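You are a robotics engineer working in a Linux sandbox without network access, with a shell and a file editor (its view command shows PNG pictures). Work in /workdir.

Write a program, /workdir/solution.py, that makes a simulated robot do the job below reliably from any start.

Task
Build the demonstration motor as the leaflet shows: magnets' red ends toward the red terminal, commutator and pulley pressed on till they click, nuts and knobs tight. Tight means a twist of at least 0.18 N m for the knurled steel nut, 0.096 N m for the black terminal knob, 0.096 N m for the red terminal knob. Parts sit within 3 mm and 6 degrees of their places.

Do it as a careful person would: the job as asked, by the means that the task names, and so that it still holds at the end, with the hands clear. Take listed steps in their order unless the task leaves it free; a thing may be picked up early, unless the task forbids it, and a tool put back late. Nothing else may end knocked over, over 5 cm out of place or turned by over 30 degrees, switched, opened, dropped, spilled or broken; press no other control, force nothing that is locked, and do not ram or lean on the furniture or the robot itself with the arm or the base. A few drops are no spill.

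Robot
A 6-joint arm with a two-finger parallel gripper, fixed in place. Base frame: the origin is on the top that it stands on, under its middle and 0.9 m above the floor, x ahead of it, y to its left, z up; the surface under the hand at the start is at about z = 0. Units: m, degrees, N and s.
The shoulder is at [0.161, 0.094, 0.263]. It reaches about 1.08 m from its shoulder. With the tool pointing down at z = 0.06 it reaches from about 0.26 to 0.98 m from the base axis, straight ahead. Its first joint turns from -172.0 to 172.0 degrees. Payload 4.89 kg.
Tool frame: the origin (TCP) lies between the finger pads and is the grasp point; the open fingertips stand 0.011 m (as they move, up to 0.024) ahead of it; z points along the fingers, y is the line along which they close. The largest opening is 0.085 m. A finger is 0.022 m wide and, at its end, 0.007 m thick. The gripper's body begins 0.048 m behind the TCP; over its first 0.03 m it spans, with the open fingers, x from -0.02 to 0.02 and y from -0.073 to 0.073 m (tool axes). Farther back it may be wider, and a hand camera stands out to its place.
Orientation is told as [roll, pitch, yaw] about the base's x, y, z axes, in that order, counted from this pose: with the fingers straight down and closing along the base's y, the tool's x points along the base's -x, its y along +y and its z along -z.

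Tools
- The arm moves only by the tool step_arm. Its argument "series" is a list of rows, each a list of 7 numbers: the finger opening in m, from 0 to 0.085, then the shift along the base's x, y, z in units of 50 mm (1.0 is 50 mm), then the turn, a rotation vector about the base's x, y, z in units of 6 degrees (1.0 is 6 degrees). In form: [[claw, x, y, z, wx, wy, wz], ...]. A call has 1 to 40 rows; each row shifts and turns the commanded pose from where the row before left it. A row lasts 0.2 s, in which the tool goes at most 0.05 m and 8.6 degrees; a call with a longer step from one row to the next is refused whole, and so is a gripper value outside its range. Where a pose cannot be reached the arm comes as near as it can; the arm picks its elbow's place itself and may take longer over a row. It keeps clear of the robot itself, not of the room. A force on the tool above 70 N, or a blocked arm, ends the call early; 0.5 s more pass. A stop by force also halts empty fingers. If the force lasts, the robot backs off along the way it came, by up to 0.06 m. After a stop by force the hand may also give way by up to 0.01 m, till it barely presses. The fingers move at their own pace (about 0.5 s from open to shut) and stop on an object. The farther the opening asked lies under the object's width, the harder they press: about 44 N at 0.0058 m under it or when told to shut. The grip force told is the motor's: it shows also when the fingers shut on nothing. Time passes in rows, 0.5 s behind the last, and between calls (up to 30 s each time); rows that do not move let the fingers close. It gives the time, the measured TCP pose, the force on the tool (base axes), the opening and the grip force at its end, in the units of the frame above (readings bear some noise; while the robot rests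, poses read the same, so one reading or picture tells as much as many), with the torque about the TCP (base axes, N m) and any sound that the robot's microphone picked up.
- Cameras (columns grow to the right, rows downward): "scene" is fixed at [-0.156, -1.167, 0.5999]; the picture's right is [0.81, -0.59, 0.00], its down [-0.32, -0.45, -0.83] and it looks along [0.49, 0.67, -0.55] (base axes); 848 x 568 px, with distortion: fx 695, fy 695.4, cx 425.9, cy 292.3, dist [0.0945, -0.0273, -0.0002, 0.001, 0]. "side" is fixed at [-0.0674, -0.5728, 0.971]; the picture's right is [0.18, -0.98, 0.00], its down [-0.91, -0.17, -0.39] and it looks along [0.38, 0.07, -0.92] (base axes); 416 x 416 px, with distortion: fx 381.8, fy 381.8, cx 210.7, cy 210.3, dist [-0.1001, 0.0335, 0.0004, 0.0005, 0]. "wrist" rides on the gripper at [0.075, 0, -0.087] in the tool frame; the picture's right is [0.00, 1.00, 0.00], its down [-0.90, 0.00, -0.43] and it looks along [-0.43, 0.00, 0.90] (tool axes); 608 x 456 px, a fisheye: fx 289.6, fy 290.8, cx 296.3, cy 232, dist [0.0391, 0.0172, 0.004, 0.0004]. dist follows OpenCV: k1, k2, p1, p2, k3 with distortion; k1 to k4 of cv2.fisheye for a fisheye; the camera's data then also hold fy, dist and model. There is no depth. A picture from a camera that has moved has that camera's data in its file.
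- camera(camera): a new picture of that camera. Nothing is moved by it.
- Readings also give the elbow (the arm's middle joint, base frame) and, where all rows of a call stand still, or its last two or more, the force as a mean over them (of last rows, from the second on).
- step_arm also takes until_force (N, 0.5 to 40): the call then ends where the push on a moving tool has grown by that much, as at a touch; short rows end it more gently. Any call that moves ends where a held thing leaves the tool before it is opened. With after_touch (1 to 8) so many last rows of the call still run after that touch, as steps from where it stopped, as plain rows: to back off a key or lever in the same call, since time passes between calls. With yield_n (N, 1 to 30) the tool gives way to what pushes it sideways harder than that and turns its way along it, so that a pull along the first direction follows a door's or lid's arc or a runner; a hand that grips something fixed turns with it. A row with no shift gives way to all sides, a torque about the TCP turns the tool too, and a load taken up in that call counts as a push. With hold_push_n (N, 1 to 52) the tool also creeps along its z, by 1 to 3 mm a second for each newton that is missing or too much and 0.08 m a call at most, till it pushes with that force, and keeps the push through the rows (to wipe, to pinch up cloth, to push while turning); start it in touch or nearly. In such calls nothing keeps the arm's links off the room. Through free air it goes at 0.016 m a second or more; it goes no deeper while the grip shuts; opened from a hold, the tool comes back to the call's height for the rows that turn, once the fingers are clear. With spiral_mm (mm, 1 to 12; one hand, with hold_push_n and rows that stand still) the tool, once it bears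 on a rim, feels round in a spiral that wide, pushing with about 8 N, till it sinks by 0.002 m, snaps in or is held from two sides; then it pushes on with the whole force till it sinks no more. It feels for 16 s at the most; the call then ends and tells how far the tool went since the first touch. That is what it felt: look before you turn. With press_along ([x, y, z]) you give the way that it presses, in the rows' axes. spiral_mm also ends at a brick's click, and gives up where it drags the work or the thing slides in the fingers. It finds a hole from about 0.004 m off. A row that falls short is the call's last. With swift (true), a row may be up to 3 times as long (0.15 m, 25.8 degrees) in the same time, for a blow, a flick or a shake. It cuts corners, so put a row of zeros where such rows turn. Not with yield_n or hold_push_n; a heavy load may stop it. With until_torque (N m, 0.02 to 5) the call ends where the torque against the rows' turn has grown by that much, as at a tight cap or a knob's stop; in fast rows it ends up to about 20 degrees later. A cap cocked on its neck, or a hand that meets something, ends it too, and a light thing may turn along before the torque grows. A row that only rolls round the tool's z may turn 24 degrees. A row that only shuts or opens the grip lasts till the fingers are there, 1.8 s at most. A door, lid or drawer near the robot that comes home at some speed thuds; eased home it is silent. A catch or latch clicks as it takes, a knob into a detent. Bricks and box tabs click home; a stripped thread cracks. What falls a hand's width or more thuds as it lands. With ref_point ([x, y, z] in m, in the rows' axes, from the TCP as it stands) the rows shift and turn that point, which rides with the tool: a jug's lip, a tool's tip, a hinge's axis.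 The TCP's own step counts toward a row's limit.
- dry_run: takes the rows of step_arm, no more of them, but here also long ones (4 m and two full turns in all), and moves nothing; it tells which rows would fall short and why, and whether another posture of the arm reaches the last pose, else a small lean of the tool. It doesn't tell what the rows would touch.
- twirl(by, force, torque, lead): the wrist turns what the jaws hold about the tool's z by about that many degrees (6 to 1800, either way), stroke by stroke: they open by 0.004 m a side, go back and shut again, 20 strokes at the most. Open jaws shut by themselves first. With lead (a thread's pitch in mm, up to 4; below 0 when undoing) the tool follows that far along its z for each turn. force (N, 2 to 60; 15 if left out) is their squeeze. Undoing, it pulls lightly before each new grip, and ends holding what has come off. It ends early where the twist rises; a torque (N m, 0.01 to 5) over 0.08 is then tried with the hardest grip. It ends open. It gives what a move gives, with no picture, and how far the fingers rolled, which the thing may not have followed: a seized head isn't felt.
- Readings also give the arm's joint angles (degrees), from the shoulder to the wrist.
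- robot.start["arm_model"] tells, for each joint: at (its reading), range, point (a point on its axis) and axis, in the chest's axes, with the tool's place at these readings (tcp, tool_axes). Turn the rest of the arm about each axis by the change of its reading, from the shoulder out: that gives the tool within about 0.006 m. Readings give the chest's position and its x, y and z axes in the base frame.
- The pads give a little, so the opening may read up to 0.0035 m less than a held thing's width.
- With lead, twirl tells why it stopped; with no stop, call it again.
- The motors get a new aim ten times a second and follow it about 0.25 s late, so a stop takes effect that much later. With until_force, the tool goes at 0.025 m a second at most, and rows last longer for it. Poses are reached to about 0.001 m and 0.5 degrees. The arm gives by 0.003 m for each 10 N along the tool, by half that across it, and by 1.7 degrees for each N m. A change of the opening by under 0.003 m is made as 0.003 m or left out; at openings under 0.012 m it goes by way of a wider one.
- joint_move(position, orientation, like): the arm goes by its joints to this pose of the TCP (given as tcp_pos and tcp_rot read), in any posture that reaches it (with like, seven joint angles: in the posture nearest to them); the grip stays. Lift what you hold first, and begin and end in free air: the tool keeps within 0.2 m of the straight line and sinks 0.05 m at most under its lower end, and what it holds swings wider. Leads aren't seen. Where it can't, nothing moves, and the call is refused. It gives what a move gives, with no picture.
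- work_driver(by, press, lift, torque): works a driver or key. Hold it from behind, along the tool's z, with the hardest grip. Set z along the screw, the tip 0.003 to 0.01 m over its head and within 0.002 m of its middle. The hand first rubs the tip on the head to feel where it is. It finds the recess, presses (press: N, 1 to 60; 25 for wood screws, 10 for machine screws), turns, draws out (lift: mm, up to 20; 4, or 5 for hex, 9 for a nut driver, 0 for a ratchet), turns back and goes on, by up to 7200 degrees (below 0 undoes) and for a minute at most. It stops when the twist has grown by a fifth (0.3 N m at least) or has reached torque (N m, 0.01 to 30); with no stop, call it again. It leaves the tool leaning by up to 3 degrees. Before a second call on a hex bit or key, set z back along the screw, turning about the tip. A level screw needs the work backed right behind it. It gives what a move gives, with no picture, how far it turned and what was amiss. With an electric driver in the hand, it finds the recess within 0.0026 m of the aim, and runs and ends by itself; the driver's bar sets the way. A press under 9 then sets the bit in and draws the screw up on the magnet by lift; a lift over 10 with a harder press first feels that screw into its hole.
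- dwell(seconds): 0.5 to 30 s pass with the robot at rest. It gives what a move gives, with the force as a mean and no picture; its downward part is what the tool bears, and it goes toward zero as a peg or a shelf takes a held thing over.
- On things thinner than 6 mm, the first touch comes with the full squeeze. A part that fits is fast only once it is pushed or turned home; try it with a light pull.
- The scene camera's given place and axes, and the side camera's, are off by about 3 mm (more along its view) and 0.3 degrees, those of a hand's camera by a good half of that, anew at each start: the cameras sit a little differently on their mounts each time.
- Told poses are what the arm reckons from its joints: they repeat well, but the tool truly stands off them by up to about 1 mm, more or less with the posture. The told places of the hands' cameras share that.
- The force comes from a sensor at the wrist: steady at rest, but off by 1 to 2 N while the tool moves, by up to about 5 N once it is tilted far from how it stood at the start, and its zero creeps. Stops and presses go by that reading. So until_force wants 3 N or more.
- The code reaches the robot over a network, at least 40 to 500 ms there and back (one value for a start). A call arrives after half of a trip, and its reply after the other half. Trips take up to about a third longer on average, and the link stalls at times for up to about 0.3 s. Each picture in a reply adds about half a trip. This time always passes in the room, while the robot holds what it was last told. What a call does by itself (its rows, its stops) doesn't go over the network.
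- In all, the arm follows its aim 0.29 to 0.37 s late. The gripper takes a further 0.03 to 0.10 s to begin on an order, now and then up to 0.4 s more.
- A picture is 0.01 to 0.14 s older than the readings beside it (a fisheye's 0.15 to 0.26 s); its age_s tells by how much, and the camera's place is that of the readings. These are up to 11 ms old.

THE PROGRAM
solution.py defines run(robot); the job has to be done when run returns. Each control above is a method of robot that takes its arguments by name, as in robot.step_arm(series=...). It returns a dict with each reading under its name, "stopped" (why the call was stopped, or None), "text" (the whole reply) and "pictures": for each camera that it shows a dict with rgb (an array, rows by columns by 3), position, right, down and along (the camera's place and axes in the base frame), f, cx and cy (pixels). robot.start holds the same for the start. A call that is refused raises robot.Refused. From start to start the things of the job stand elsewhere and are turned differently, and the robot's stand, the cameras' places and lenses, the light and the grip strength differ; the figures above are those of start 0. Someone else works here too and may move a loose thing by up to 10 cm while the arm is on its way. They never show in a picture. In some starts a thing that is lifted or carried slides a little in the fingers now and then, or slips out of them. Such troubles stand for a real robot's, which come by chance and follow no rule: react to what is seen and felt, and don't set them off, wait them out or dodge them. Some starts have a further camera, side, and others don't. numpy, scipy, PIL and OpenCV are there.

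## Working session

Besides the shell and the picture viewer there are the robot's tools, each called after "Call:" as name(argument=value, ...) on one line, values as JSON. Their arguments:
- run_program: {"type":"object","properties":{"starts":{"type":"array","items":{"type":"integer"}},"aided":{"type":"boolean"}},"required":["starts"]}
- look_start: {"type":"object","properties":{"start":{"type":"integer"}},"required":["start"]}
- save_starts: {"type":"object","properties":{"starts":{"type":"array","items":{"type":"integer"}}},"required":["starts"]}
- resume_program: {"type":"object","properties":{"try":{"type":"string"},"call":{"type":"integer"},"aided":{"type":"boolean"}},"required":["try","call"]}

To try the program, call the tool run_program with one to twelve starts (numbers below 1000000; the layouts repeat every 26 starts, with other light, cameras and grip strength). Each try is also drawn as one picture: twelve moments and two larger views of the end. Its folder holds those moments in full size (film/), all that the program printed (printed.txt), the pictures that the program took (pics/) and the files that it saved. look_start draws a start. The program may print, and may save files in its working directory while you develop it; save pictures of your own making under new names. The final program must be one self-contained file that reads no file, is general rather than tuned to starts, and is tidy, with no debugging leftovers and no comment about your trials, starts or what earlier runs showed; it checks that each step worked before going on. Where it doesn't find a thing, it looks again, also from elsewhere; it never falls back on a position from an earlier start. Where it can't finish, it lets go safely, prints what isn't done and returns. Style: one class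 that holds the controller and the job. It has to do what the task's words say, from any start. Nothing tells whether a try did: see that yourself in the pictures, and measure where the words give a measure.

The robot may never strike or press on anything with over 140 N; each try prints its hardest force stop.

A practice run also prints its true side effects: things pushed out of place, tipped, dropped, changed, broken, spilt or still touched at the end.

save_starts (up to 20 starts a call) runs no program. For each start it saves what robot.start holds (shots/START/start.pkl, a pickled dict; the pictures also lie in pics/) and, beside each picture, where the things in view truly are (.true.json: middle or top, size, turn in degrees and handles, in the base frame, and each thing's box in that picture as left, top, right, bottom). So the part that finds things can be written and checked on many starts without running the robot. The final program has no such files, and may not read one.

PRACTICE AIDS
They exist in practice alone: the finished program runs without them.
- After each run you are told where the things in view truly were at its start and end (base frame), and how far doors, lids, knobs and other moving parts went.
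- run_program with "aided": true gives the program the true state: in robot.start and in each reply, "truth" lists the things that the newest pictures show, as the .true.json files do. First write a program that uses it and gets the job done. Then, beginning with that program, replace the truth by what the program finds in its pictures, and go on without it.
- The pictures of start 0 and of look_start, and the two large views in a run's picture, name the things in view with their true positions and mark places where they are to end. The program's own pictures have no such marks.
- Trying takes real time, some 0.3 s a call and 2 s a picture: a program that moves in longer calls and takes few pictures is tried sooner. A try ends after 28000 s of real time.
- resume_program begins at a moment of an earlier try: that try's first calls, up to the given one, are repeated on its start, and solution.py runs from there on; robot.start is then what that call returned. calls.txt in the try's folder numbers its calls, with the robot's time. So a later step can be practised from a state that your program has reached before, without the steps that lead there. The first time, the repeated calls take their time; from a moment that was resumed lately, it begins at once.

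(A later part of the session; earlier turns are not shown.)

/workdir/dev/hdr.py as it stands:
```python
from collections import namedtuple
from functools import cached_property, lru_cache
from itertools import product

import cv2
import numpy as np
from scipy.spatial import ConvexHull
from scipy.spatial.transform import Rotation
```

```bash
cd /workdir/dev; ls -la; cat mk.sh; wc -l hdr* p*.py
```

```text
total 3720
drwxr-xr-x 2 agent agent    4096 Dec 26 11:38 .
drwxr-xr-x 8 agent agent    4096 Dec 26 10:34 ..
-rw-r--r-- 1 agent agent    1197 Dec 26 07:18 base.pkl
-rw-r--r-- 1 agent agent    3382 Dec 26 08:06 cal.pkl
-rw-r--r-- 1 agent agent    1614 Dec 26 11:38 data.py
-rw-r--r-- 1 agent agent    4393 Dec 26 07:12 dimfit.py
-rw-r--r-- 1 agent agent     346 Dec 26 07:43 e1.py
-rw-r--r-- 1 agent agent    1451 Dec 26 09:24 e10.py
-rw-r--r-- 1 agent agent     605 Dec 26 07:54 e2.py
-rw-r--r-- 1 agent agent     282 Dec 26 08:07 e3.py
-rw-r--r-- 1 agent agent     461 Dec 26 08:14 e4.py
-rw-r--r-- 1 agent agent     741 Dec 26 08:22 e5.py
-rw-r--r-- 1 agent agent     468 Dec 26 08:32 e6.py
-rw-r--r-- 1 agent agent     846 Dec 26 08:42 e7.py
-rw-r--r-- 1 agent agent     921 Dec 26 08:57 e8.py
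-rw-r--r-- 1 agent agent     998 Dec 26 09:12 e9.py
-rw-r--r-- 1 agent agent     276 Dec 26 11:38 ed.py
-rw-r--r-- 1 agent agent    8254 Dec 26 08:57 exp0.py
-rw-r--r-- 1 agent agent     941 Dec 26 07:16 fitb2.py
-rw-r--r-- 1 agent agent    1579 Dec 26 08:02 fitb3.py
-rw-r--r-- 1 agent agent    1577 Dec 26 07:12 fitbase.py
-rw-r--r-- 1 agent agent     767 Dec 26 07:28 fitobs.py
-rw-r--r-- 1 agent agent    1128 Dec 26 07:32 fitobs2.py
-rw-r--r-- 1 agent agent    1871 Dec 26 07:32 fitobs3.py
-rw-r--r-- 1 agent agent    1214 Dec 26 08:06 fitpaint.py
-rw-r--r-- 1 agent agent    3561 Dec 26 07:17 fitparts.py
-rw-r--r-- 1 agent agent    9244 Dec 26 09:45 furn.pkl
-rw-r--r-- 1 agent agent     822 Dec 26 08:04 gmm.py
-rw-r--r-- 1 agent agent     584 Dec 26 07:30 handchk.py
-rw-r--r-- 1 agent agent     228 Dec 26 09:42 hdr.py
-rw-r--r-- 1 agent agent    3266 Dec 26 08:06 label.py
-rw-r--r-- 1 agent agent     236 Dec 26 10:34 lib.py
-rwxr-xr-x 1 agent agent     386 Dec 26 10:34 mk.sh
-rw-r--r-- 1 agent agent     103 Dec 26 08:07 mke.sh
-rw-r--r-- 1 agent agent     441 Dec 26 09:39 mos2.py
-rw-r--r-- 1 agent agent     974 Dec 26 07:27 mosaic.py
-rw-r--r-- 1 agent agent    9946 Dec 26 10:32 p1_geom.py
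-rw-r--r-- 1 agent agent   10887 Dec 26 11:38 p2_models.py
-rw-r--r-- 1 agent agent   16336 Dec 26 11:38 p3_vision.py
-rw-r--r-- 1 agent agent    8670 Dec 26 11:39 p4_arm.py
-rw-r--r-- 1 agent agent   17055 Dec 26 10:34 p4b_find.py
-rw-r--r-- 1 agent agent    5697 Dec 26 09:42 p4b_old.py
-rw-r--r-- 1 agent agent   38676 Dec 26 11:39 p5_job.py
-rw-r--r-- 1 agent agent    6025 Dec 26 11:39 p6_dev.py
-rw-r--r-- 1 agent agent    1755 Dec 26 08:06 paints.txt
-rw-r--r-- 1 agent agent    1412 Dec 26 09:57 pul.py
-rw-r--r-- 1 agent agent    2410 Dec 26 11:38 rl.py
-rw-r--r-- 1 agent agent 3395787 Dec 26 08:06 samples.pkl
-rw-r--r-- 1 agent agent     917 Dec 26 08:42 showfit.py
-rw-r--r-- 1 agent agent    1390 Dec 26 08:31 slide.py
-rw-r--r-- 1 agent agent    2949 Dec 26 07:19 survey0.py
-rw-r--r-- 1 agent agent    2213 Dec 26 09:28 t.py
-rw-r--r-- 1 agent agent     291 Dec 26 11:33 t1.py
-rw-r--r-- 1 agent agent     736 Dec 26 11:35 t2.py
-rw-r--r-- 1 agent agent     423 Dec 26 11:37 t3.py
-rw-r--r-- 1 agent agent     818 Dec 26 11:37 t4.py
-rw-r--r-- 1 agent agent    1025 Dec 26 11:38 t5.py
-rw-r--r-- 1 agent agent     669 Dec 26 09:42 tb.py
-rw-r--r-- 1 agent agent     761 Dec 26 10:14 tb2.py
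-rw-r--r-- 1 agent agent     541 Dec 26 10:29 tc.py
-rw-r--r-- 1 agent agent    1539 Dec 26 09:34 tf.py
-rw-r--r-- 1 agent agent    2918 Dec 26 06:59 tl.py
-rw-r--r-- 1 agent agent    1465 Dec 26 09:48 tp.py
-rw-r--r-- 1 agent agent     679 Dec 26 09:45 tp2.py
-rw-r--r-- 1 agent agent     768 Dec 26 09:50 tp3.py
-rw-r--r-- 1 agent agent     838 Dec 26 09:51 tp4.py
-rw-r--r-- 1 agent agent     587 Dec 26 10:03 tp5.py
-rw-r--r-- 1 agent agent     513 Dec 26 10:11 tp6.py
-rw-r--r-- 1 agent agent    1464 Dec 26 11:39 tplan.py
-rw-r--r-- 1 agent agent     772 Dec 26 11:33 x1.py
-rw-r--r-- 1 agent agent     629 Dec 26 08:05 yel.py
#!/bin/bash
cd /workdir/dev
if [ "$1" = final ]; then cat doc.py hdr.py p1_geom.py p2_models.py p3_vision.py p4_arm.py p4b_find.py p5_job.py > ../solution.py
else cat hdr.py p1_geom.py p2_models.py p3_vision.py p4_arm.py p4b_find.py p5_job.py p6_dev.py $1 > ../solution.py; fi
python3 -m py_compile ../solution.py && python3 -m pyflakes ../solution.py 2>/dev/null; wc -l ../solution.py
     9 hdr.py
   242 p1_geom.py
   181 p2_models.py
   295 p3_vision.py
   164 p4_arm.py
   298 p4b_find.py
   102 p4b_old.py
   731 p5_job.py
    73 p6_dev.py
    17 pul.py
  2112 total
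```

```bash
cd /workdir/dev; cat p5_job.py
```

```text
# ---------------------------------------------------------------- the leaflet's steps

class Step:
    """One part going to its place, in the base's frame (mm).

    at: where its underside is when it is let go. rims: the heights at which it would be caught if it missed.
    on_shaft, pressed: it is threaded on the rotor's shaft, pushed till it clicks. swing: it goes in tipped back by this
    angle and is then stood up. tight: the height to which it is then screwed down, and the twist (N m) that it needs.
    """

    def __init__(self, name, kind, at, rims, yaw=0, on_shaft=False, pressed=False, swing=0, tight=None):
        self.name, self.kind, self.on_shaft, self.pressed, self.swing = name, kind, on_shaft, pressed, swing
        self.pose = flat(*np.multiply(at, MM), yaw)
        self.rim = (rims[0] - at[2]) * MM
        self.slack = min(2.5, (rims[-1] - at[2]) / 2) * MM
        self.thread, self.twist = ((at[2] - tight[0]) * MM, tight[1]) if tight else (0, 0)
        self.part, self.spun = None, 0


def leaflet_steps():
    return [Step("bearing cup", CUP, (0, 0, 20), [26.2]),
            Step("first pole shoe", SHOE, (29, 0, 20), [26.2]),
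            Step("second pole shoe", SHOE, (-29, 0, 20), [26.2], yaw=180),
            Step("first magnet", MAGNET, (74, 0, 38), [42.2]),
            Step("second magnet", MAGNET, (-74, 0, 38), [42.2]),
            Step("rotor", ROTOR, (0, 0, 24), [40]),
            Step("commutator", COMMUTATOR, (0, 0, 72), [142], on_shaft=True, pressed=True),
            Step("first brush holder", BRUSH, (*BRUSH_PLACES[0], 20), [30.2], yaw=BRUSH_ANGLE, swing=4),
            Step("second brush holder", BRUSH, (*BRUSH_PLACES[1], 20), [30.2], yaw=BRUSH_ANGLE + 180, swing=4),
            Step("first pillar", PILLAR, (0, 52, 20), [121.5]),
            Step("second pillar", PILLAR, (0, -52, 20), [121.5]),
            Step("bridge", BRIDGE, (0, 0, 98), [142, 121.5], on_shaft=True),
            Step("flanged bush", BUSH, (0, 0, 99), [142, 106], on_shaft=True),
            Step("first nut", NUT, (0, 52, 110.5), [121.5], tight=(106, 0.18)),
            Step("second nut", NUT, (0, -52, 110.5), [121.5], tight=(106, 0.18)),
            Step("pulley", PULLEY, (0, 0, 132), [142], on_shaft=True, pressed=True),
            Step("red knob", RED_KNOB, (96, -48, 34.2), [39.7], tight=(28, 0.096)),
            Step("black knob", BLACK_KNOB, (-96, -48, 34.2), [39.7], tight=(28, 0.096))]


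Plan = namedtuple("Plan", "cost part width grasp hold gap goal")


class Setback(Exception):
    """Something went otherwise than planned, and the step has to be taken up again."""


# ---------------------------------------------------------------- the controller and the job

class MotorBuilder:
    ATTEMPTS = 12
    GAZE = np.array([-0.2, 0.0, 0.98])
    BACK_OFF = frame((0, 0, -0.035))
    HOVER, CLEARANCE = 0.012, 0.02
    GIVE = 0.0003
    TURNS, FIRMLY = 6, 1.7
    PICK_GAPS, DROP_GAPS = (12 * MM, 7 * MM), (8 * MM, 4 * MM)
    UNSEEN = Shape([block(2400, 1400, 0, 120, ANY), block(2400, 500, 0, 280, ANY, at=(0, 430, 0))], step=200)
    SURVEY = np.array([(-0.25, -0.17, 0), (-0.05, -0.19, 0), (0.15, -0.19, 0), (0.33, -0.08, 0), (0.3, 0.2, 0),
                       (0.11, 0.14, 0), (-0.09, 0.14, 0), (-0.28, 0.24, 0), (-0.25, 0.03, 0)])
    SLIDES = np.array([frame((x * MM, 0, z * MM), (0, turn, 0)) for x in np.arange(-7, 7.1, 0.5)
                       for z in np.arange(-2, 10.1, 0.5) for turn in (-8, -4, 0, 4, 8)])

    def __init__(self, robot):
        self.robot, self.reading, self.opening = robot, robot.start, FULLY_OPEN
        self.steps, self.bench = leaflet_steps(), Bench()
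        self.mount, self.bias, self.table = np.zeros(6), np.zeros(3), TABLE_COLOUR
        self.held = self.hold = self.outline = self.width = None
        self.free_force, self.heard = np.zeros(3), ""
        self.lost, self.failed = [], []

    def say(self, text):
        print(f"{self.reading['time']:5.0f} s  {text}")

    # ------------------------------------------------------------ the job

    def build(self):
        todo = list(self.steps)
        try:
            self.persist(self.take_stock)
            while todo:
                self.persist(self.carry_out, todo[0])
                self.say(f"{todo.pop(0).name}: done")
            todo = self.out_of_place()
        except Setback as setback:
            self.say(f"giving up: {setback}")
        self.withdraw()
        self.say("not done: " + ", ".join(step.name for step in todo) if todo else "the motor is built")

    def persist(self, action, *arguments):
        for _ in range(self.ATTEMPTS):
            try:
                return action(*arguments)
            except Setback as setback:
                self.say(setback)
        raise Setback("too many setbacks")

    def carry_out(self, step):
        if step.part is None:
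            self.bring(step)
        if step.twist:
            self.screw_down(step)

    def bring(self, step):
        if self.held:
            self.set_down()
        for _ in range(4):
            parts = self.candidates(step.kind)
            seated = [part for part in parts if self.sits(part, step) and not step.pressed]
            if seated:
                self.bench.loose.remove(seated[0])
                return self.record(step)
            plan = self.direct_plan(parts, step)
            if plan:
                break
            self.rearrange(parts)
        else:
            raise Setback(f"no way found to take the {step.kind.name} to its place")
        self.pick(plan)
        gap = self.insert(step, inverse(self.bench.base.pose) @ plan.goal)
        self.record(step)
        self.release(gap)
        if not self.stands(step.part) and not step.pressed:
            self.take_back(step)
            raise Setback(f"the {step.name} isn't in its place")

    def record(self, step):
        step.part, step.spun = Thing(step.kind, self.bench.base.pose @ step.pose), 0
        self.bench.built.append(step.part)

    def take_back(self, step):
        self.bench.built.remove(step.part)
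        self.lost.append(step.part.middle)
        step.part = None

    def sits(self, part, step):
        place = Thing(step.kind, self.bench.base.pose @ step.pose)
        return norm(part.middle - place.middle) < 2.5 * MM and step.kind.angle_between(part.pose, place.pose) < 5

    def out_of_place(self):
        """Looks the motor over and returns the steps whose parts aren't seen where they belong."""
        views = self.look_round(self.bench.base.middle, 0.09, 0.24)
        self.locate_base(views)
        return [step for step in self.steps if not self.bench.confirms(step.part, views)]

    def withdraw(self):
        for action in (self.set_down, self.stand_clear):
            try:
                action()
            except Setback as setback:
                self.say(setback)

    def stand_clear(self):
        self.travel(self.viewpoint(self.tool[:3, 3] * [1, 1, 0], 0.36), self.opening)

    # ------------------------------------------------------------ looking

    def look(self):
        """A picture of the hand's camera. The tool's readings are brought into line with the camera's place."""
        view = View(self.robot.camera(camera="wrist")["pictures"]["wrist"], self.reading["width"])
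        view.mount(self.mount)
        view.balance(self.table)
        self.bias += (view.tool - self.tool)[:3, 3]
        return view

    def viewpoint(self, point, distance, roll=0):
        """A free pose from which the hand's camera looks down on a point, as nearly as asked."""
        leans = [np.eye(4)] + [flat(yaw=way) @ frame(turn=(lean, 0, 0)) for lean in (12, 24, 36, 48) for way in range(0, 360, 45)]
        tools = np.array([lean @ flat(yaw=yaw) @ HAND_DOWN for lean in leans for yaw in range(0, 360, 15)] * 6)
        farther = np.repeat([0, -0.04, 0.03, 0.06, 0.1, 0.15], len(tools) // 6)
        tools[:, :3, 3] = point - dot(tools[:, :3, :3], (CAMERA[:3, 3] + (distance + farther[:, None]) * self.GAZE)[:, None])
        posture, terrain = Posture(tools), self.overview()
        cost = lean_of(tools) / 15 + np.abs(farther) / 0.03 + np.abs(posture.roll - roll) / 40 + self.mistrust(tools)
        order = np.argsort(cost)
        for tool in tools[order[((posture.leeway > 0.02) & terrain.clears(posture))[order]]]:
            if terrain.headroom(tool[None], self.probes(FULLY_OPEN), 0.02)[0] > self.CLEARANCE:
                return tool
        return None

    def look_at(self, points, distance, rolls=(0,)):
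        """Pictures of those of the points that the camera can be brought over."""
        views = []
        for point, roll in product(points, rolls):
            tool = self.viewpoint(point, distance, roll)
            if tool is not None:
                self.travel(tool, FULLY_OPEN)
                views.append(self.look())
        return views

    def look_round(self, point, radius, distance):
        first = np.random.default_rng(round(self.reading["time"])).uniform(0, 90)
        return self.look_at([point + apply(flat(yaw=first + yaw), (radius, 0, 0)) for yaw in range(0, 360, 90)], distance)

    def take_stock(self):
        """Finds the base, how the hand's camera sits, the furniture and the parts."""
        bench = self.bench = Bench()
        views = self.find_base()
        views += self.look_at([bench.base.middle], 0.25, rolls=(80, 0, -80))
        pose = fit_edges([Sighting(bench.base, view) for view in views], bench.base.pose, (4, 4, 0, 0, 0, 2),
                         (6, 4, 3, 2, 2, 1.5), mount=self.mount)
        bench.move_base(pose)
        bench.fixtures.pop()
        bench.find_fixtures(views)
        self.survey(views)

    def find_base(self):
        """Finds the base from high up and returns the pictures that show it. The rest of the bench counts as filled."""
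        rough = [View(picture, self.reading["width"] if name == "wrist" else None)
                 for name, picture in self.robot.start["pictures"].items()]
        for view in rough:
            view.balance(table_colour([view], np.zeros(3), 1.0))
        for bearing in (0, -60, 60):
            for guess in Sweep(rough, np.eye(4), (-1.1, -1.1), (1.1, 1.1), 6 * MM, [0.02]).footprints(BASE, True, 2):
                guess = guess @ flat(yaw=180 * (inverse(guess)[1, 3] > 0))
                self.bench.fixtures.append(Thing(self.UNSEEN, guess))
                views = self.look_at(apply(guess, [(x, 0, 0) for x in (-0.35, 0, 0.3)]), 0.43)
                unseen = self.bench.fixtures.pop()
                self.table = table_colour(views, guess[:3, 3], 0.4) if views else TABLE_COLOUR
                for view in views:
                    view.balance(self.table)
                self.bench.base = self.bench.find_base(views, guess)
                if self.bench.base:
                    self.bench.fixtures.append(unseen)
                    return views
            rough += self.look_at([apply(flat(yaw=bearing), (0.6, 0, 0))], 0.5)
        raise Setback("the base wasn't found")

    def survey(self, views=(), offset=(0, 0, 0)):
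        views = [*views, *self.look_at(apply(self.bench.base.pose, self.SURVEY + offset), 0.27)]
        self.bench.review(views)
        self.bench.find_parts(views, self.bench.LOW, self.bench.HIGH, np.arange(0.008, 0.05, 0.009))

    def search(self, point, reach, distance):
        """Looks round a point, brings what is known there up to date and returns the parts newly found."""
        level = min(point[2], self.overview(unseen=False).under(point, 0.02))
        views = self.look_round(np.r_[point[:2], level], distance / 3, distance)
        self.locate_base(views)
        self.bench.review(views)
        known = len(self.bench.loose)
        centre = apply(inverse(self.bench.base.pose), point)[:2]
        top = Terrain(self.bench.built, point, reach, 4 * MM).heights.max()
        self.bench.find_parts(views, centre - reach, centre + reach, np.arange(0.008, max(top + 0.02, 0.05), 0.009))
        return self.bench.loose[known:]

    def candidates(self, kind):
        """The loose parts of a kind, once whatever was lost from sight has been looked for."""
        while self.lost:
            self.search(self.lost.pop(), 0.15, 0.23)
        for offset in ((0, 0, 0), (0.06, 0.05, 0), (-0.06, -0.05, 0)):
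            for part in [part for part in self.bench.loose if part.kind is kind and part.doubtful]:
                if part in self.bench.loose:
                    self.inspect(part)
            parts = [part for part in self.bench.loose if part.kind is kind]
            if parts:
                return parts
            self.survey(offset=offset)
        raise Setback(f"no {kind.name} was found")

    def inspect(self, part):
        """Finds a part anew from close by."""
        self.bench.loose.remove(part)
        found = self.search(part.middle, 0.03, 0.16)
        for thing in found:
            thing.doubtful = False
        if not found:
            self.search(part.middle, 0.15, 0.23)

    def locate_base(self, views):
        """Follows the base, and the rotor on it. Returns whether the base was seen."""
        base = self.bench.base
        others = self.bench.things(but=base) + [self.held] * bool(self.held)
        sightings = [Sighting(base, view, others) for view in views if norm((view.eye - base.middle)[:2]) < 0.2]
        pose = fit_edges(sightings, shifted(base.pose, -UP * base.pose[2, 3]), (2, 2, 0.5, 0, 0, 1), (5, 3, 2, 1.5))
        if likeness(sightings, pose)[0] < 0.3:
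            return False
        self.bench.move_base(pose)
        return True

    def locate_rotor(self, views):
        """Till the bush holds it, the rotor leans as it likes. Returns where its top is."""
        parts = {part.kind: part for part in self.bench.built}
        rotor, upright = parts[ROTOR], self.bench.base.pose @ next(step.pose for step in self.steps if step.kind is ROTOR)
        others = self.bench.things(but=rotor) + [self.held] * bool(self.held)
        sightings = [Sighting(rotor, view, others) for view in views]
        most = 1 if BUSH in parts else 3 if BRIDGE in parts else 7
        poses = np.array([upright @ frame(turn=(x, y, 0)) for x, y in product(np.arange(-most, most + 0.1, 1 / 3), repeat=2)])
        starts = poses[np.argsort(-sum(sighting.scan(upright, poses) for sighting in sightings))[:4]]
        fits = [fit_edges(sightings, start, (0.5, 0.5, 0.3, 1, 1, 0), (3, 2, 1.5), hinge=np.zeros(3)) for start in starts]
        rotor.pose = max(fits, key=lambda pose: support(sightings, pose))
        if COMMUTATOR in parts:
            parts[COMMUTATOR].pose = rotor.pose @ flat(z=(parts[COMMUTATOR].pose - rotor.pose)[2, 3])
        return apply(rotor.pose, UP * ROTOR.shape.high[2])

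    def stands(self, part):
        """Whether a part that has just been let go is seen to be in its place."""
        views = [self.look()]
        for roll in (-60, 60, None):
            self.locate_base(views)
            if part.kind in (ROTOR, COMMUTATOR):
< truncated lines 302-444 >
...(view)
        if not self.locate_base([view]) and not self.find_moved_base([view]):
            raise Setback("the base isn't where it was")
        nearly = shifted(self.bench.base.pose @ goal, UP * 2.5 * MM)
        costs, gaps = self.rate(self.held, [nearly], self.hold[None], np.array([self.width]), self.DROP_GAPS, 70)
        if np.isinf(costs[0, 0]):
            raise Setback(f"as the {step.kind.name} is held, the hand has no room at its place")
        return gaps[0, 0]

    def find_moved_base(self, views):
        found = self.bench.find_base(views, self.bench.base.pose)
        if found:
            self.bench.move_base(found.pose)
        return bool(found)

    def insert(self, step, goal):
        """Takes the held part to its place. Returns how far the fingers can open there."""
        entry = turned(goal, step.pose[:3, 1] * step.swing, step.pose[:3, 3])
        hover = step.rim + self.HOVER * (2 if step.on_shaft else 1)
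        self.travel(self.carrying(entry, hover), land=False)
        if self.lift_over(entry) > hover + 0.015:
            self.take_aim(step, goal)
            self.move(self.carrying(entry, self.lift_over(entry)))
        for _ in range(4):
            self.feel(self.carrying(entry, hover), force=8)
            gap = self.take_aim(step, goal)
            if self.thread(step, goal) if step.on_shaft else self.approach(step, entry):
                if self.lower(step, entry):
                    self.finish(step, goal)
                    return gap
            self.say(f"the {step.name} didn't go in")
            self.move(shifted(self.tool, UP * (hover - self.lift_over(entry))), pace=0.01)
        raise Setback(f"the {step.name} won't go in as it is held")

    def approach(self, step, goal):
        self.move(self.carrying(goal, step.rim + 6 * MM), pace=0.01)
        return True

    def thread(self, step, goal):
        """Slips the held part over the shaft's top, wherever that leans, and brings the shaft upright with it."""
        views = []
        for side in (1, -1):
            self.move(shifted(self.carrying(goal, step.rim + 2 * self.HOVER), side * 0.04 * unit(self.tool[:3, 1] * [1, 1, 0])))
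            views.append(self.look())
        self.follow(views[-1])
        self.locate_base(views)
        aside = (self.locate_rotor(views) - self.bench.base.pose[:3, 3]) * [1, 1, 0]
        self.move(shifted(self.carrying(goal, step.rim + 0.01), aside), shifted(self.carrying(goal, step.rim + 0.005), aside), pace=0.01)
        self.feel(shifted(self.carrying(goal, step.rim - 6 * MM), aside), force=4)
        if self.lift_over(goal) > step.rim - 3 * MM:
            if not any(part.kind is BRIDGE for part in self.bench.built):
                return False
            self.spiral()
        else:
            self.move(self.carrying(goal, self.lift_over(goal)), pace=0.003)
        return True

    def lower(self, step, goal):
        """Lets the held part down till it bears, feeling for the way in where it is caught. Returns whether it is in."""
        for spirals_left in (2, 1, 0):
            self.feel(shifted(self.tool, -UP * (self.lift_over(goal) + 8 * MM)))
            self.follow(self.look())
            if self.lift_over(goal) < step.slack + 2 * MM * step.pressed:
                return True
            if spirals_left:
                self.spiral()
        return False

    def spiral(self):
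        self.send(self.still(3), hold_push_n=10, spiral_mm=4, press_along=[0, 0, -1])
        self.ease_off()

    def finish(self, step, goal):
        """Stands up a part that went in tipped, and presses on one that has to click."""
        if step.swing:
            self.ease_off()
            self.move(self.carrying(goal, 1.5 * MM), pace=0.002)
            self.feel(self.carrying(goal, -5 * MM))
        for push in (28, 36, 44, None) if step.pressed else ():
            if "snap" in self.heard or "click" in self.heard:
                break
            if push is None:
                self.ease_off()
                raise Setback(f"the {step.name} didn't click")
            self.send(self.still(8), hold_push_n=push, press_along=[0, 0, -1])

    def ease_off(self):
        push = (self.force - self.free_force)[2]
        if push > 2:
            self.move(shifted(self.tool, UP * self.GIVE * (push - 1)))

    def release(self, gap):
        self.ease_off()
        self.held = None
        self.set_fingers(self.width + gap)
        self.move(self.tool @ self.BACK_OFF)

    def set_down(self):
        """Puts the held part, if any, on the clear bench, as nearly upright as the hold allows."""
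        part = self.held
        for rest in sorted(part.kind.rests, key=part.kind.tilt) if part else ():
            goals = [goal @ flip for goal in self.resting_places(part, rest) for flip in part.kind.flips]
            if part.kind.round:
                goals = [goal @ flat(yaw=spin) for goal in goals for spin in range(0, 360, 360 if tilt_of(rest) < 1 else 30)]
            costs, gaps = self.rate(part, goals, self.hold[None], np.array([self.width]), self.PICK_GAPS, 70)
            if np.isfinite(costs.min()):
                goal = goals[costs.argmin()]
                self.travel(shifted(goal, UP * self.CLEARANCE) @ self.hold)
                self.free_force = self.force
                self.follow(self.look())
                self.feel(shifted(goal, UP * 0.01) @ self.hold, shifted(goal, -UP * 8 * MM) @ self.hold, force=4)
                part.doubtful = True
                self.bench.loose.append(part)
                return self.release(gaps[costs.argmin(), 0])
        if part:
            self.feel(shifted(self.tool, -UP * self.tool[2, 3]), force=4)
            self.lost.append(part.middle)
            self.release(self.PICK_GAPS[0])

    def free_stroke(self, step):
        """Where the hand can grip a part on its thread, and how far it can turn from there without meeting anything."""
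        width, point, _ = step.kind.pinches[0]
        place = self.bench.base.pose @ step.pose
        tools = np.array([place @ flat(0, 0, point[2] - 4 * MM + tip_reach(width), -yaw) @ HAND_DOWN for yaw in range(0, 360, 5)])
        tools = tools[np.argsort(Posture(tools).roll)]
        terrain = Terrain(self.bench.things(but=step.part), place[:3, 3])
        room = terrain.room(shifted(tools, -UP * step.thread), (width, width + 0.011)) * (Posture(tools).leeway > 0.002)
        for needed, least in ((3, 90), (2, 45), (1, 20)):
            runs = np.split(np.arange(len(tools)), np.flatnonzero(room < needed))
            run = max(runs, key=len)[1:]
            if 5 * (len(run) - 1) >= least:
                return tools[run[0]], 5 * (len(run) - 1)
        raise Setback(f"the hand has no room to turn the {step.name}")

    def screw_down(self, step):
        """Runs a nut or knob down with quick strokes, then lets the wrist feel its way to the twist that is wanted."""
        width, pitch = step.kind.pinches[0][0], step.thread / self.TURNS
        start, stroke = self.free_stroke(step)
        self.travel(shifted(start, -UP * pitch * min(step.spun / 360, self.TURNS)) @ self.BACK_OFF, width + 0.01)
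        self.feel(self.tool @ inverse(self.BACK_OFF), force=6)
        tight, most = False, step.spun + 360 * (self.TURNS + 2)
        while not tight and step.spun < most:
            self.opening = width + 0.01
            self.send(self.still(1) + self.roll_rows(Posture(self.tool).roll - Posture(start).roll)
                      + self.rows([shifted(self.tool, (start - self.tool)[:3, 3] - UP * pitch * min(step.spun / 360, self.TURNS))], 0.01))
            free = min(stroke, 360 * (self.TURNS - 0.6) - step.spun)
            if free > 20:
                self.opening = width - 3 * MM
                stiff = self.send(self.still(1) + self.roll_rows(-free), until_torque=0.8 * step.twist)
                step.spun = 360 * (self.TURNS - 0.6) if stiff else step.spun + free
            else:
                self.reading = self.robot.twirl(by=min(stroke, 160), force=15, torque=self.FIRMLY * step.twist, lead=pitch / MM)
                step.spun += min(stroke, 160)
                tight = "torque asked for" in (self.reading["stopped"] or "")
                if "nothing" in (self.reading["stopped"] or ""):
                    break
        self.opening = width + 0.01
        self.move(self.tool @ self.BACK_OFF)
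        self.check_seat(step)
        if not tight:
            raise Setback(f"the {step.name} isn't tight yet")

    def roll_rows(self, angle):
        """Rows that roll the tool about its own axis, against the clock as seen from behind it."""
        count = int(abs(angle) / 23.5) + 1
        return [[self.opening, 0, 0, 0, *(-self.tool[:3, 2] * angle / count / 6).tolist()]] * count

    def check_seat(self, step):
        view = self.look()
        self.locate_base([view])
        seat = shifted(self.bench.base.pose @ step.pose, -UP * step.thread)
        sightings = [Sighting(step.part, view, self.bench.things(but=step.part))]
        fits = [fit_edges(sightings, shifted(seat, UP * lift), (0.3, 0.3, 1, 0, 0, 0), (3, 2, 1.5)) for lift in (0, 3 * MM, 6 * MM)]
        step.part.pose = max(fits, key=lambda pose: support(sightings, pose))
        if not self.stands(step.part):
            self.take_back(step)
            raise Setback(f"the {step.name} isn't on its thread")
        if (step.part.pose - seat)[2, 3] > 2.5 * MM:
            raise Setback(f"the {step.name} isn't down on its seat")

    # ------------------------------------------------------------ moving

    @property
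    def tool(self):
        pose = frame(self.reading["tcp_pos"] + self.bias)
        pose[:3, :3] = Rotation.from_euler("xyz", self.reading["tcp_rot"], degrees=True).as_matrix()
        return pose @ HAND_DOWN

    @property
    def force(self):
        return np.array(self.reading.get("mean force", self.reading["force"]))

    def rows(self, poses, pace, start=None):
        """Rows that lead the tool through these poses; a pose given twice makes it pause."""
        rows, last = [], self.tool if start is None else start
        for pose in poses:
            shift, turn = (pose - last)[:3, 3], turn_between(last, pose)
            count = int(max(norm(shift) / pace, norm(turn) / 8.5)) + 1
            rows += [[self.opening, *(shift / count / 0.05).tolist(), *(turn / count / 6).tolist()]] * count
            last = pose
        return rows

    def still(self, count):
        return [[self.opening, 0, 0, 0, 0, 0, 0]] * count

    def send(self, rows, **options):
        """Runs rows and returns whether something stopped them."""
        for first in range(0, len(rows), 40):
            self.reading = self.robot.step_arm(series=rows[first:first + 40], **options)
            self.heard += str(self.reading.get("heard", ""))
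            if self.held:
                self.held.pose = self.tool @ inverse(self.hold)
                if "left the tool" in (self.reading["stopped"] or "") or self.reading["width"] < 2.5 * MM:
                    part, self.held = self.held, None
                    self.lost.append(part.middle)
                    raise Setback(f"the {part.kind.name} slipped out of the fingers")
            if self.reading["stopped"]:
                return True
        return False

    def move(self, *poses, pace=0.02):
        if self.send(self.rows(poses, pace) + self.still(1)):
            raise Setback("the hand was stopped on its way")

    def feel(self, *poses, force=5):
        """Moves gently till something is touched, and returns whether it was."""
        return self.send(self.rows(poses, 0.005), until_force=force)

    def set_fingers(self, opening):
        self.opening = float(np.clip(opening, 0, FULLY_OPEN))
        self.send(self.still(2))

    def overview(self, but=None, unseen=True):
        """The whole bench as a coarse terrain; with unseen, nowhere lower than a part that hasn't been found."""
        terrain = Terrain(self.bench.things(but), Posture.SHOULDER, 1.2, 4 * MM)
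        missing = [kind for kind in PARTS if self.bench.missing(kind) > bool(self.held and self.held.kind is kind)]
        if unseen and but is None:
            terrain.heights = terrain.heights.clip(max((kind.shape.high[2] + 0.01 for kind in missing), default=0))
        return terrain

    def probes(self, opening):
        """Points on the hand and on what it holds, in the tool frame."""
        if self.held:
            return np.vstack([*hand_probes(round(self.width / MM)), apply(inverse(self.hold), self.held.shape.probes)])
        return np.vstack([*hand_probes(round(self.reading["width"] / MM)), *hand_probes(round(opening / MM))])

    def route(self, goal, opening):
        """Poses that lead to a place over the goal, above everything on the bench and within the arm's reach."""
        start, terrain, probes = self.tool, self.overview(), self.probes(opening)
        spared = min(0, Posture(start).leeway - 0.004)
        detours = [[(share, radius, height) for share in shares] for shares in ((0.5,), (0, 0.5), (0.5, 1), (0, 1))
                   for radius in (0.6, 0.75, 0.45, 0.83, 0.88) for height in (0.1, 0.25)]
        for detour in [[]] + detours:
            poses = arc(start, goal, detour)
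            lack = (self.CLEARANCE - terrain.headroom(poses, probes, 0.02)).clip(0)
            along = np.r_[0, np.cumsum(norm(np.diff(poses[:, :3, 3], axis=0)))]
            poses[:, 2, 3] += (lack - np.abs(along[:, None] - along)).max(1)
            posture = Posture(poses)
            if posture.leeway.min() < spared or np.abs(np.diff(posture.roll)).max() > 90 or not terrain.clears(posture).all():
                continue
            if posture.leeway.min() > 0.015 or self.reaches([*poses[::1 + len(poses) // 36], poses[-1], goal]):
                return poses
        self.failed.append(goal)
        raise Setback("the arm has no way there")

    def reaches(self, poses):
        rows = [[self.opening, *((b - a)[:3, 3] / 0.05).tolist(), *(turn_between(a, b) / 6).tolist()]
                for a, b in zip([self.tool, *poses], poses)]
        return not self.robot.dry_run(series=rows).get("would fall short")

    def travel(self, goal, opening=0, land=True):
        """Rises, swings over the bench and comes down on the goal. An empty hand takes the opening on its way."""
        poses = self.route(goal, opening)
        goal = goal if land else poses[-1]
        rows = self.rows([poses[0], poses[0]], 0.02)
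        self.opening = 0.0 if self.held else float(opening)
        rows += self.rows([*poses[1:], poses[-1]], 0.049, poses[0]) + self.rows([goal, goal], 0.02, poses[-1])
        if self.send(rows):
            self.failed.append(goal)
            self.lost.append(self.tool[:3, 3])
            raise Setback("the hand was stopped on its way")
        if norm((self.tool - goal)[:3, 3]) > 5 * MM:
            self.failed.append(goal)
            raise Setback("the arm fell short")


def run(robot):
    MotorBuilder(robot).build()
```

```bash
cd /workdir/dev; sed -n 296,450p p5_job.py
```

```text
    def stands(self, part):
        """Whether a part that has just been let go is seen to be in its place."""
        views = [self.look()]
        for roll in (-60, 60, None):
            self.locate_base(views)
            if part.kind in (ROTOR, COMMUTATOR):
                self.locate_rotor(views)
            if self.bench.confirms(part, views):
                return True
            views += self.look_at([part.middle], 0.17, [roll]) if roll else []
        return False

    def follow(self, view):
        """Finds how the held part has slid in the fingers."""
        part, tool = self.held, view.tool
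        part.pose = tool @ inverse(self.hold)
        sighting = Sighting(Thing(self.outline, part.pose), view, self.bench.things(), held=True)
        slid = tool @ self.SLIDES @ inverse(tool) @ part.pose
        starts = [part.pose, *slid[np.argsort(-sighting.scan(part.pose, slid))[:6]]]
        fits = [fit_edges([sighting], start, (2, 0.5, 2, 0.5, 2, 0.5), (2.5, 2, 1.5, 1), tool[:3, :3]) for start in starts]
        pose = fits[np.argmax([sighting.snugness(fit) + 0.08 * (fit is fits[0]) for fit in fits])]
        if norm(apply(pose, part.shape.points) - apply(part.pose, part.shape.points)).max() > 1.4 * MM:
            part.pose, self.hold = pose, inverse(pose) @ tool

    # ------------------------------------------------------------ planning

    def mistrust(self, tools):
        """A fine for poses like those that have led to nothing."""
        return sum((4.0 * (norm(tools[:, :3, 3] - tool[:3, 3]) < 0.015) * (dot(tools[:, :3, :3], tool[:3, :3]).sum(1) > 2.9)
                    for tool in self.failed), np.zeros(len(tools)))

    def rate(self, part, poses, holds, widths, gaps, most_lean):
        """For a part at each pose and each hold on it: what it costs to have the hand there, and how far it can open."""
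        terrain, overview = Terrain(self.bench.things(but=part), poses[0][:3, 3]), self.overview(but=part)
        costs, openings = np.full((len(poses), len(holds)), np.inf), np.zeros((len(poses), len(holds)))
        for pose, cost, opening in zip(poses, costs, openings):
            tools, itself = pose @ holds, Terrain([Thing(part.kind, pose)], pose[:3, 3], 0.14)
            backed, posture = tools @ self.BACK_OFF, Posture(tools)
            leeway = np.minimum(posture.leeway, Posture(shifted(backed, UP * 0.03)).leeway)
            able = (lean_of(tools) < most_lean) & (leeway > 0.002) & overview.clears(posture)
            for width, (rank, gap) in product(np.unique(widths), enumerate(gaps)):
                some = np.flatnonzero(able & (widths == width) & (cost > 1.5 * rank))
                room = terrain.room(tools[some], (width, width + gap))
                some, room = some[room > 0], room[room > 0]
                room = np.minimum(room, terrain.room(backed[some], [width + gap])) * itself.room(backed[some], [width + gap], 1)
                fine = np.array([np.inf, 4, 1.5, 0])[room] + 1.5 * rank
                better = fine < cost[some]
                cost[some[better]], opening[some[better]] = fine[better], gap
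            cost += 0.08 * lean_of(tools) + 80 * (0.03 - leeway).clip(0) + 0.004 * np.abs(posture.roll) + self.mistrust(tools)
        return costs, openings

    def plan(self, part, goals, most_lean):
        """The best way to take a part so that it can be let go at one of these poses, or None."""
        grasps, best = grasps_of(part.kind), None
        for pick_lean in (16, 70):
            (picks,), (gaps,) = self.rate(part, [part.pose], grasps.tool, grasps.width, self.PICK_GAPS, pick_lean)
            picks += grasps.cost
            order = np.argsort(picks)
            families, firsts = np.unique(grasps.family[order], return_index=True)
            taken = order[firsts][np.searchsorted(families, grasps.family)]
            some = np.flatnonzero(np.isfinite(picks[taken]) & (grasps.skew == 0))
            if len(some):
                drops = self.rate(part, goals, grasps.tool[some], grasps.width[some], self.DROP_GAPS, most_lean)[0]
                totals = drops + picks[taken[some]]
                goal, drop = np.unravel_index(totals.argmin(), totals.shape)
                pick = taken[some[drop]]
                hold = grasps.tool[grasps.family[pick] if grasps.skew[pick] else pick]
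                if np.isfinite(totals[goal, drop]):
                    best = Plan(totals[goal, drop], part, grasps.width[pick], grasps.tool[pick], hold, gaps[pick],
                                goals[goal] @ grasps.tool[some[drop]] @ inverse(hold))
            if best and best.cost < 7:
                break
        return best

    def direct_plan(self, parts, step):
        goals = [self.bench.base.pose @ step.pose @ flip for flip in step.kind.flips]
        most_lean = 10 if step.pressed else 60 if step.kind is ROTOR else 25
        plans = [self.plan(part, goals, most_lean) for part in parts if part.kind.tilt(part.pose) < 5 or part.kind is ROTOR]
        return min(filter(None, plans), key=lambda plan: plan.cost, default=None)

    def resting_places(self, part, rest):
        """Poses for a part in this rest, on a clear spot of the bench that is easy to reach."""
        spots = apply(self.bench.base.pose, np.mgrid[-0.26:0.36:0.02, -0.27:-0.1:0.02, 0:1].reshape(3, -1).T) * [1, 1, 0]
        terrain = self.overview(but=part, unseen=False)
        room = sum(terrain.under(spots, margin) == 0 for margin in (0.03, 0.05, 0.07, 0.09, 0.12))
        leeway = Posture(np.array([frame(spot, (0, 0, polar(frame(spot))[0])) @ HAND_DOWN for spot in spots])).leeway
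        spot = spots[np.argmax(room + 30 * leeway.clip(max=0.12) - norm(spots - part.middle))]
        return [flat(*spot, yaw) @ rest for yaw in range(0, 360, 30)]

    def rearrange(self, parts):
        """Stands a part up on the clear bench; where that can't be done at once, turns it nearer to standing."""
        for rest, part in product(sorted(parts[0].kind.rests, key=parts[0].kind.tilt), parts):
            goals = self.resting_places(part, rest)
            goals = goals[:1] if part.kind.round and tilt_of(rest) < 1 else goals
            plan = self.plan(part, [goal @ flip for goal in goals for flip in part.kind.flips], 70)
            if plan:
                self.say(f"moving the {part.kind.name} to where it can be taken better")
                self.pick(plan)
                return self.set_down()
        for part in parts:
            part.doubtful = True
        raise Setback(f"the {parts[0].kind.name} can't be taken where it lies")

    # ------------------------------------------------------------ handling

    def pick(self, plan):
        part = plan.part
        self.travel(shifted(part.pose @ plan.grasp @ self.BACK_OFF, UP * 0.03), plan.width + plan.gap)
        self.lost += [thing.middle for thing in self.bench.review([self.look()])]
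        if self.lost:
            raise Setback("something isn't where it was")
        tool = part.pose @ plan.grasp
        if self.feel(tool @ self.BACK_OFF, tool, force=6) and norm((self.tool - tool)[:3, 3]) > 2 * MM:
            self.abandon(part, tool, "the hand met something")
        self.set_fingers(0)
        if abs(self.reading["width"] - plan.width) > 2.5 * MM:
            self.set_fingers(plan.width + plan.gap)
            self.abandon(part, tool, "the fingers didn't close on it as they should")
        self.bench.loose.remove(part)
        self.held, self.hold, self.width, self.heard = part, plan.hold, plan.width, ""
        resting = part.kind.tilt(part.pose) < 5 and np.array_equal(plan.hold, plan.grasp)
        if not resting:
            self.move(shifted(self.tool, UP * 0.012), pace=0.005)
        view = self.look()
        sighting = Sighting(part, view, self.bench.things(), held=True)
        if resting:
            part.pose = fit_edges([sighting], part.pose, (2, 2, 0, 0, 0, 0 if part.kind.round else 2), (5, 4, 3, 2, 1.5))
        else:
            part.pose = fit_edges([sighting], part.pose, (2, 1, 1, 2, 3, 2), (6, 4, 3, 2, 1.5), view.tool[:3, :3])
        self.hold, self.outline = inverse(part.pose) @ view.tool, Outline(sighting, part.pose)

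    def abandon(self, part, tool, why):
        self.failed.append(tool)
        part.doubtful = True
        self.feel(self.tool @ self.BACK_OFF, force=15)
        raise Setback(f"taking the {part.kind.name}: {why}")

    def carrying(self, goal, lift):
        """The tool's pose that has the held part so far over a pose in the base's frame."""
        return shifted(self.bench.base.pose @ goal, UP * lift) @ self.hold

    def lift_over(self, goal):
        return (self.held.middle - apply(self.bench.base.pose @ goal, self.held.shape.middle))[2]

    def take_aim(self, step, goal):
        """Looks at the base and the held part. Returns how far the fingers can open once it is in its place."""
        view = self.look()
        self.free_force = self.force
        self.follow(view)
        if not self.locate_base([view]) and not self.find_moved_base([view]):
            raise Setback("the base isn't where it was")
        nearly = shifted(self.bench.base.pose @ goal, UP * 2.5 * MM)
        costs, gaps = self.rate(self.held, [nearly], self.hold[None], np.array([self.width]), self.DROP_GAPS, 70)
        if np.isinf(costs[0, 0]):
            raise Setback(f"as the {step.kind.name} is held, the hand has no room at its place")
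```

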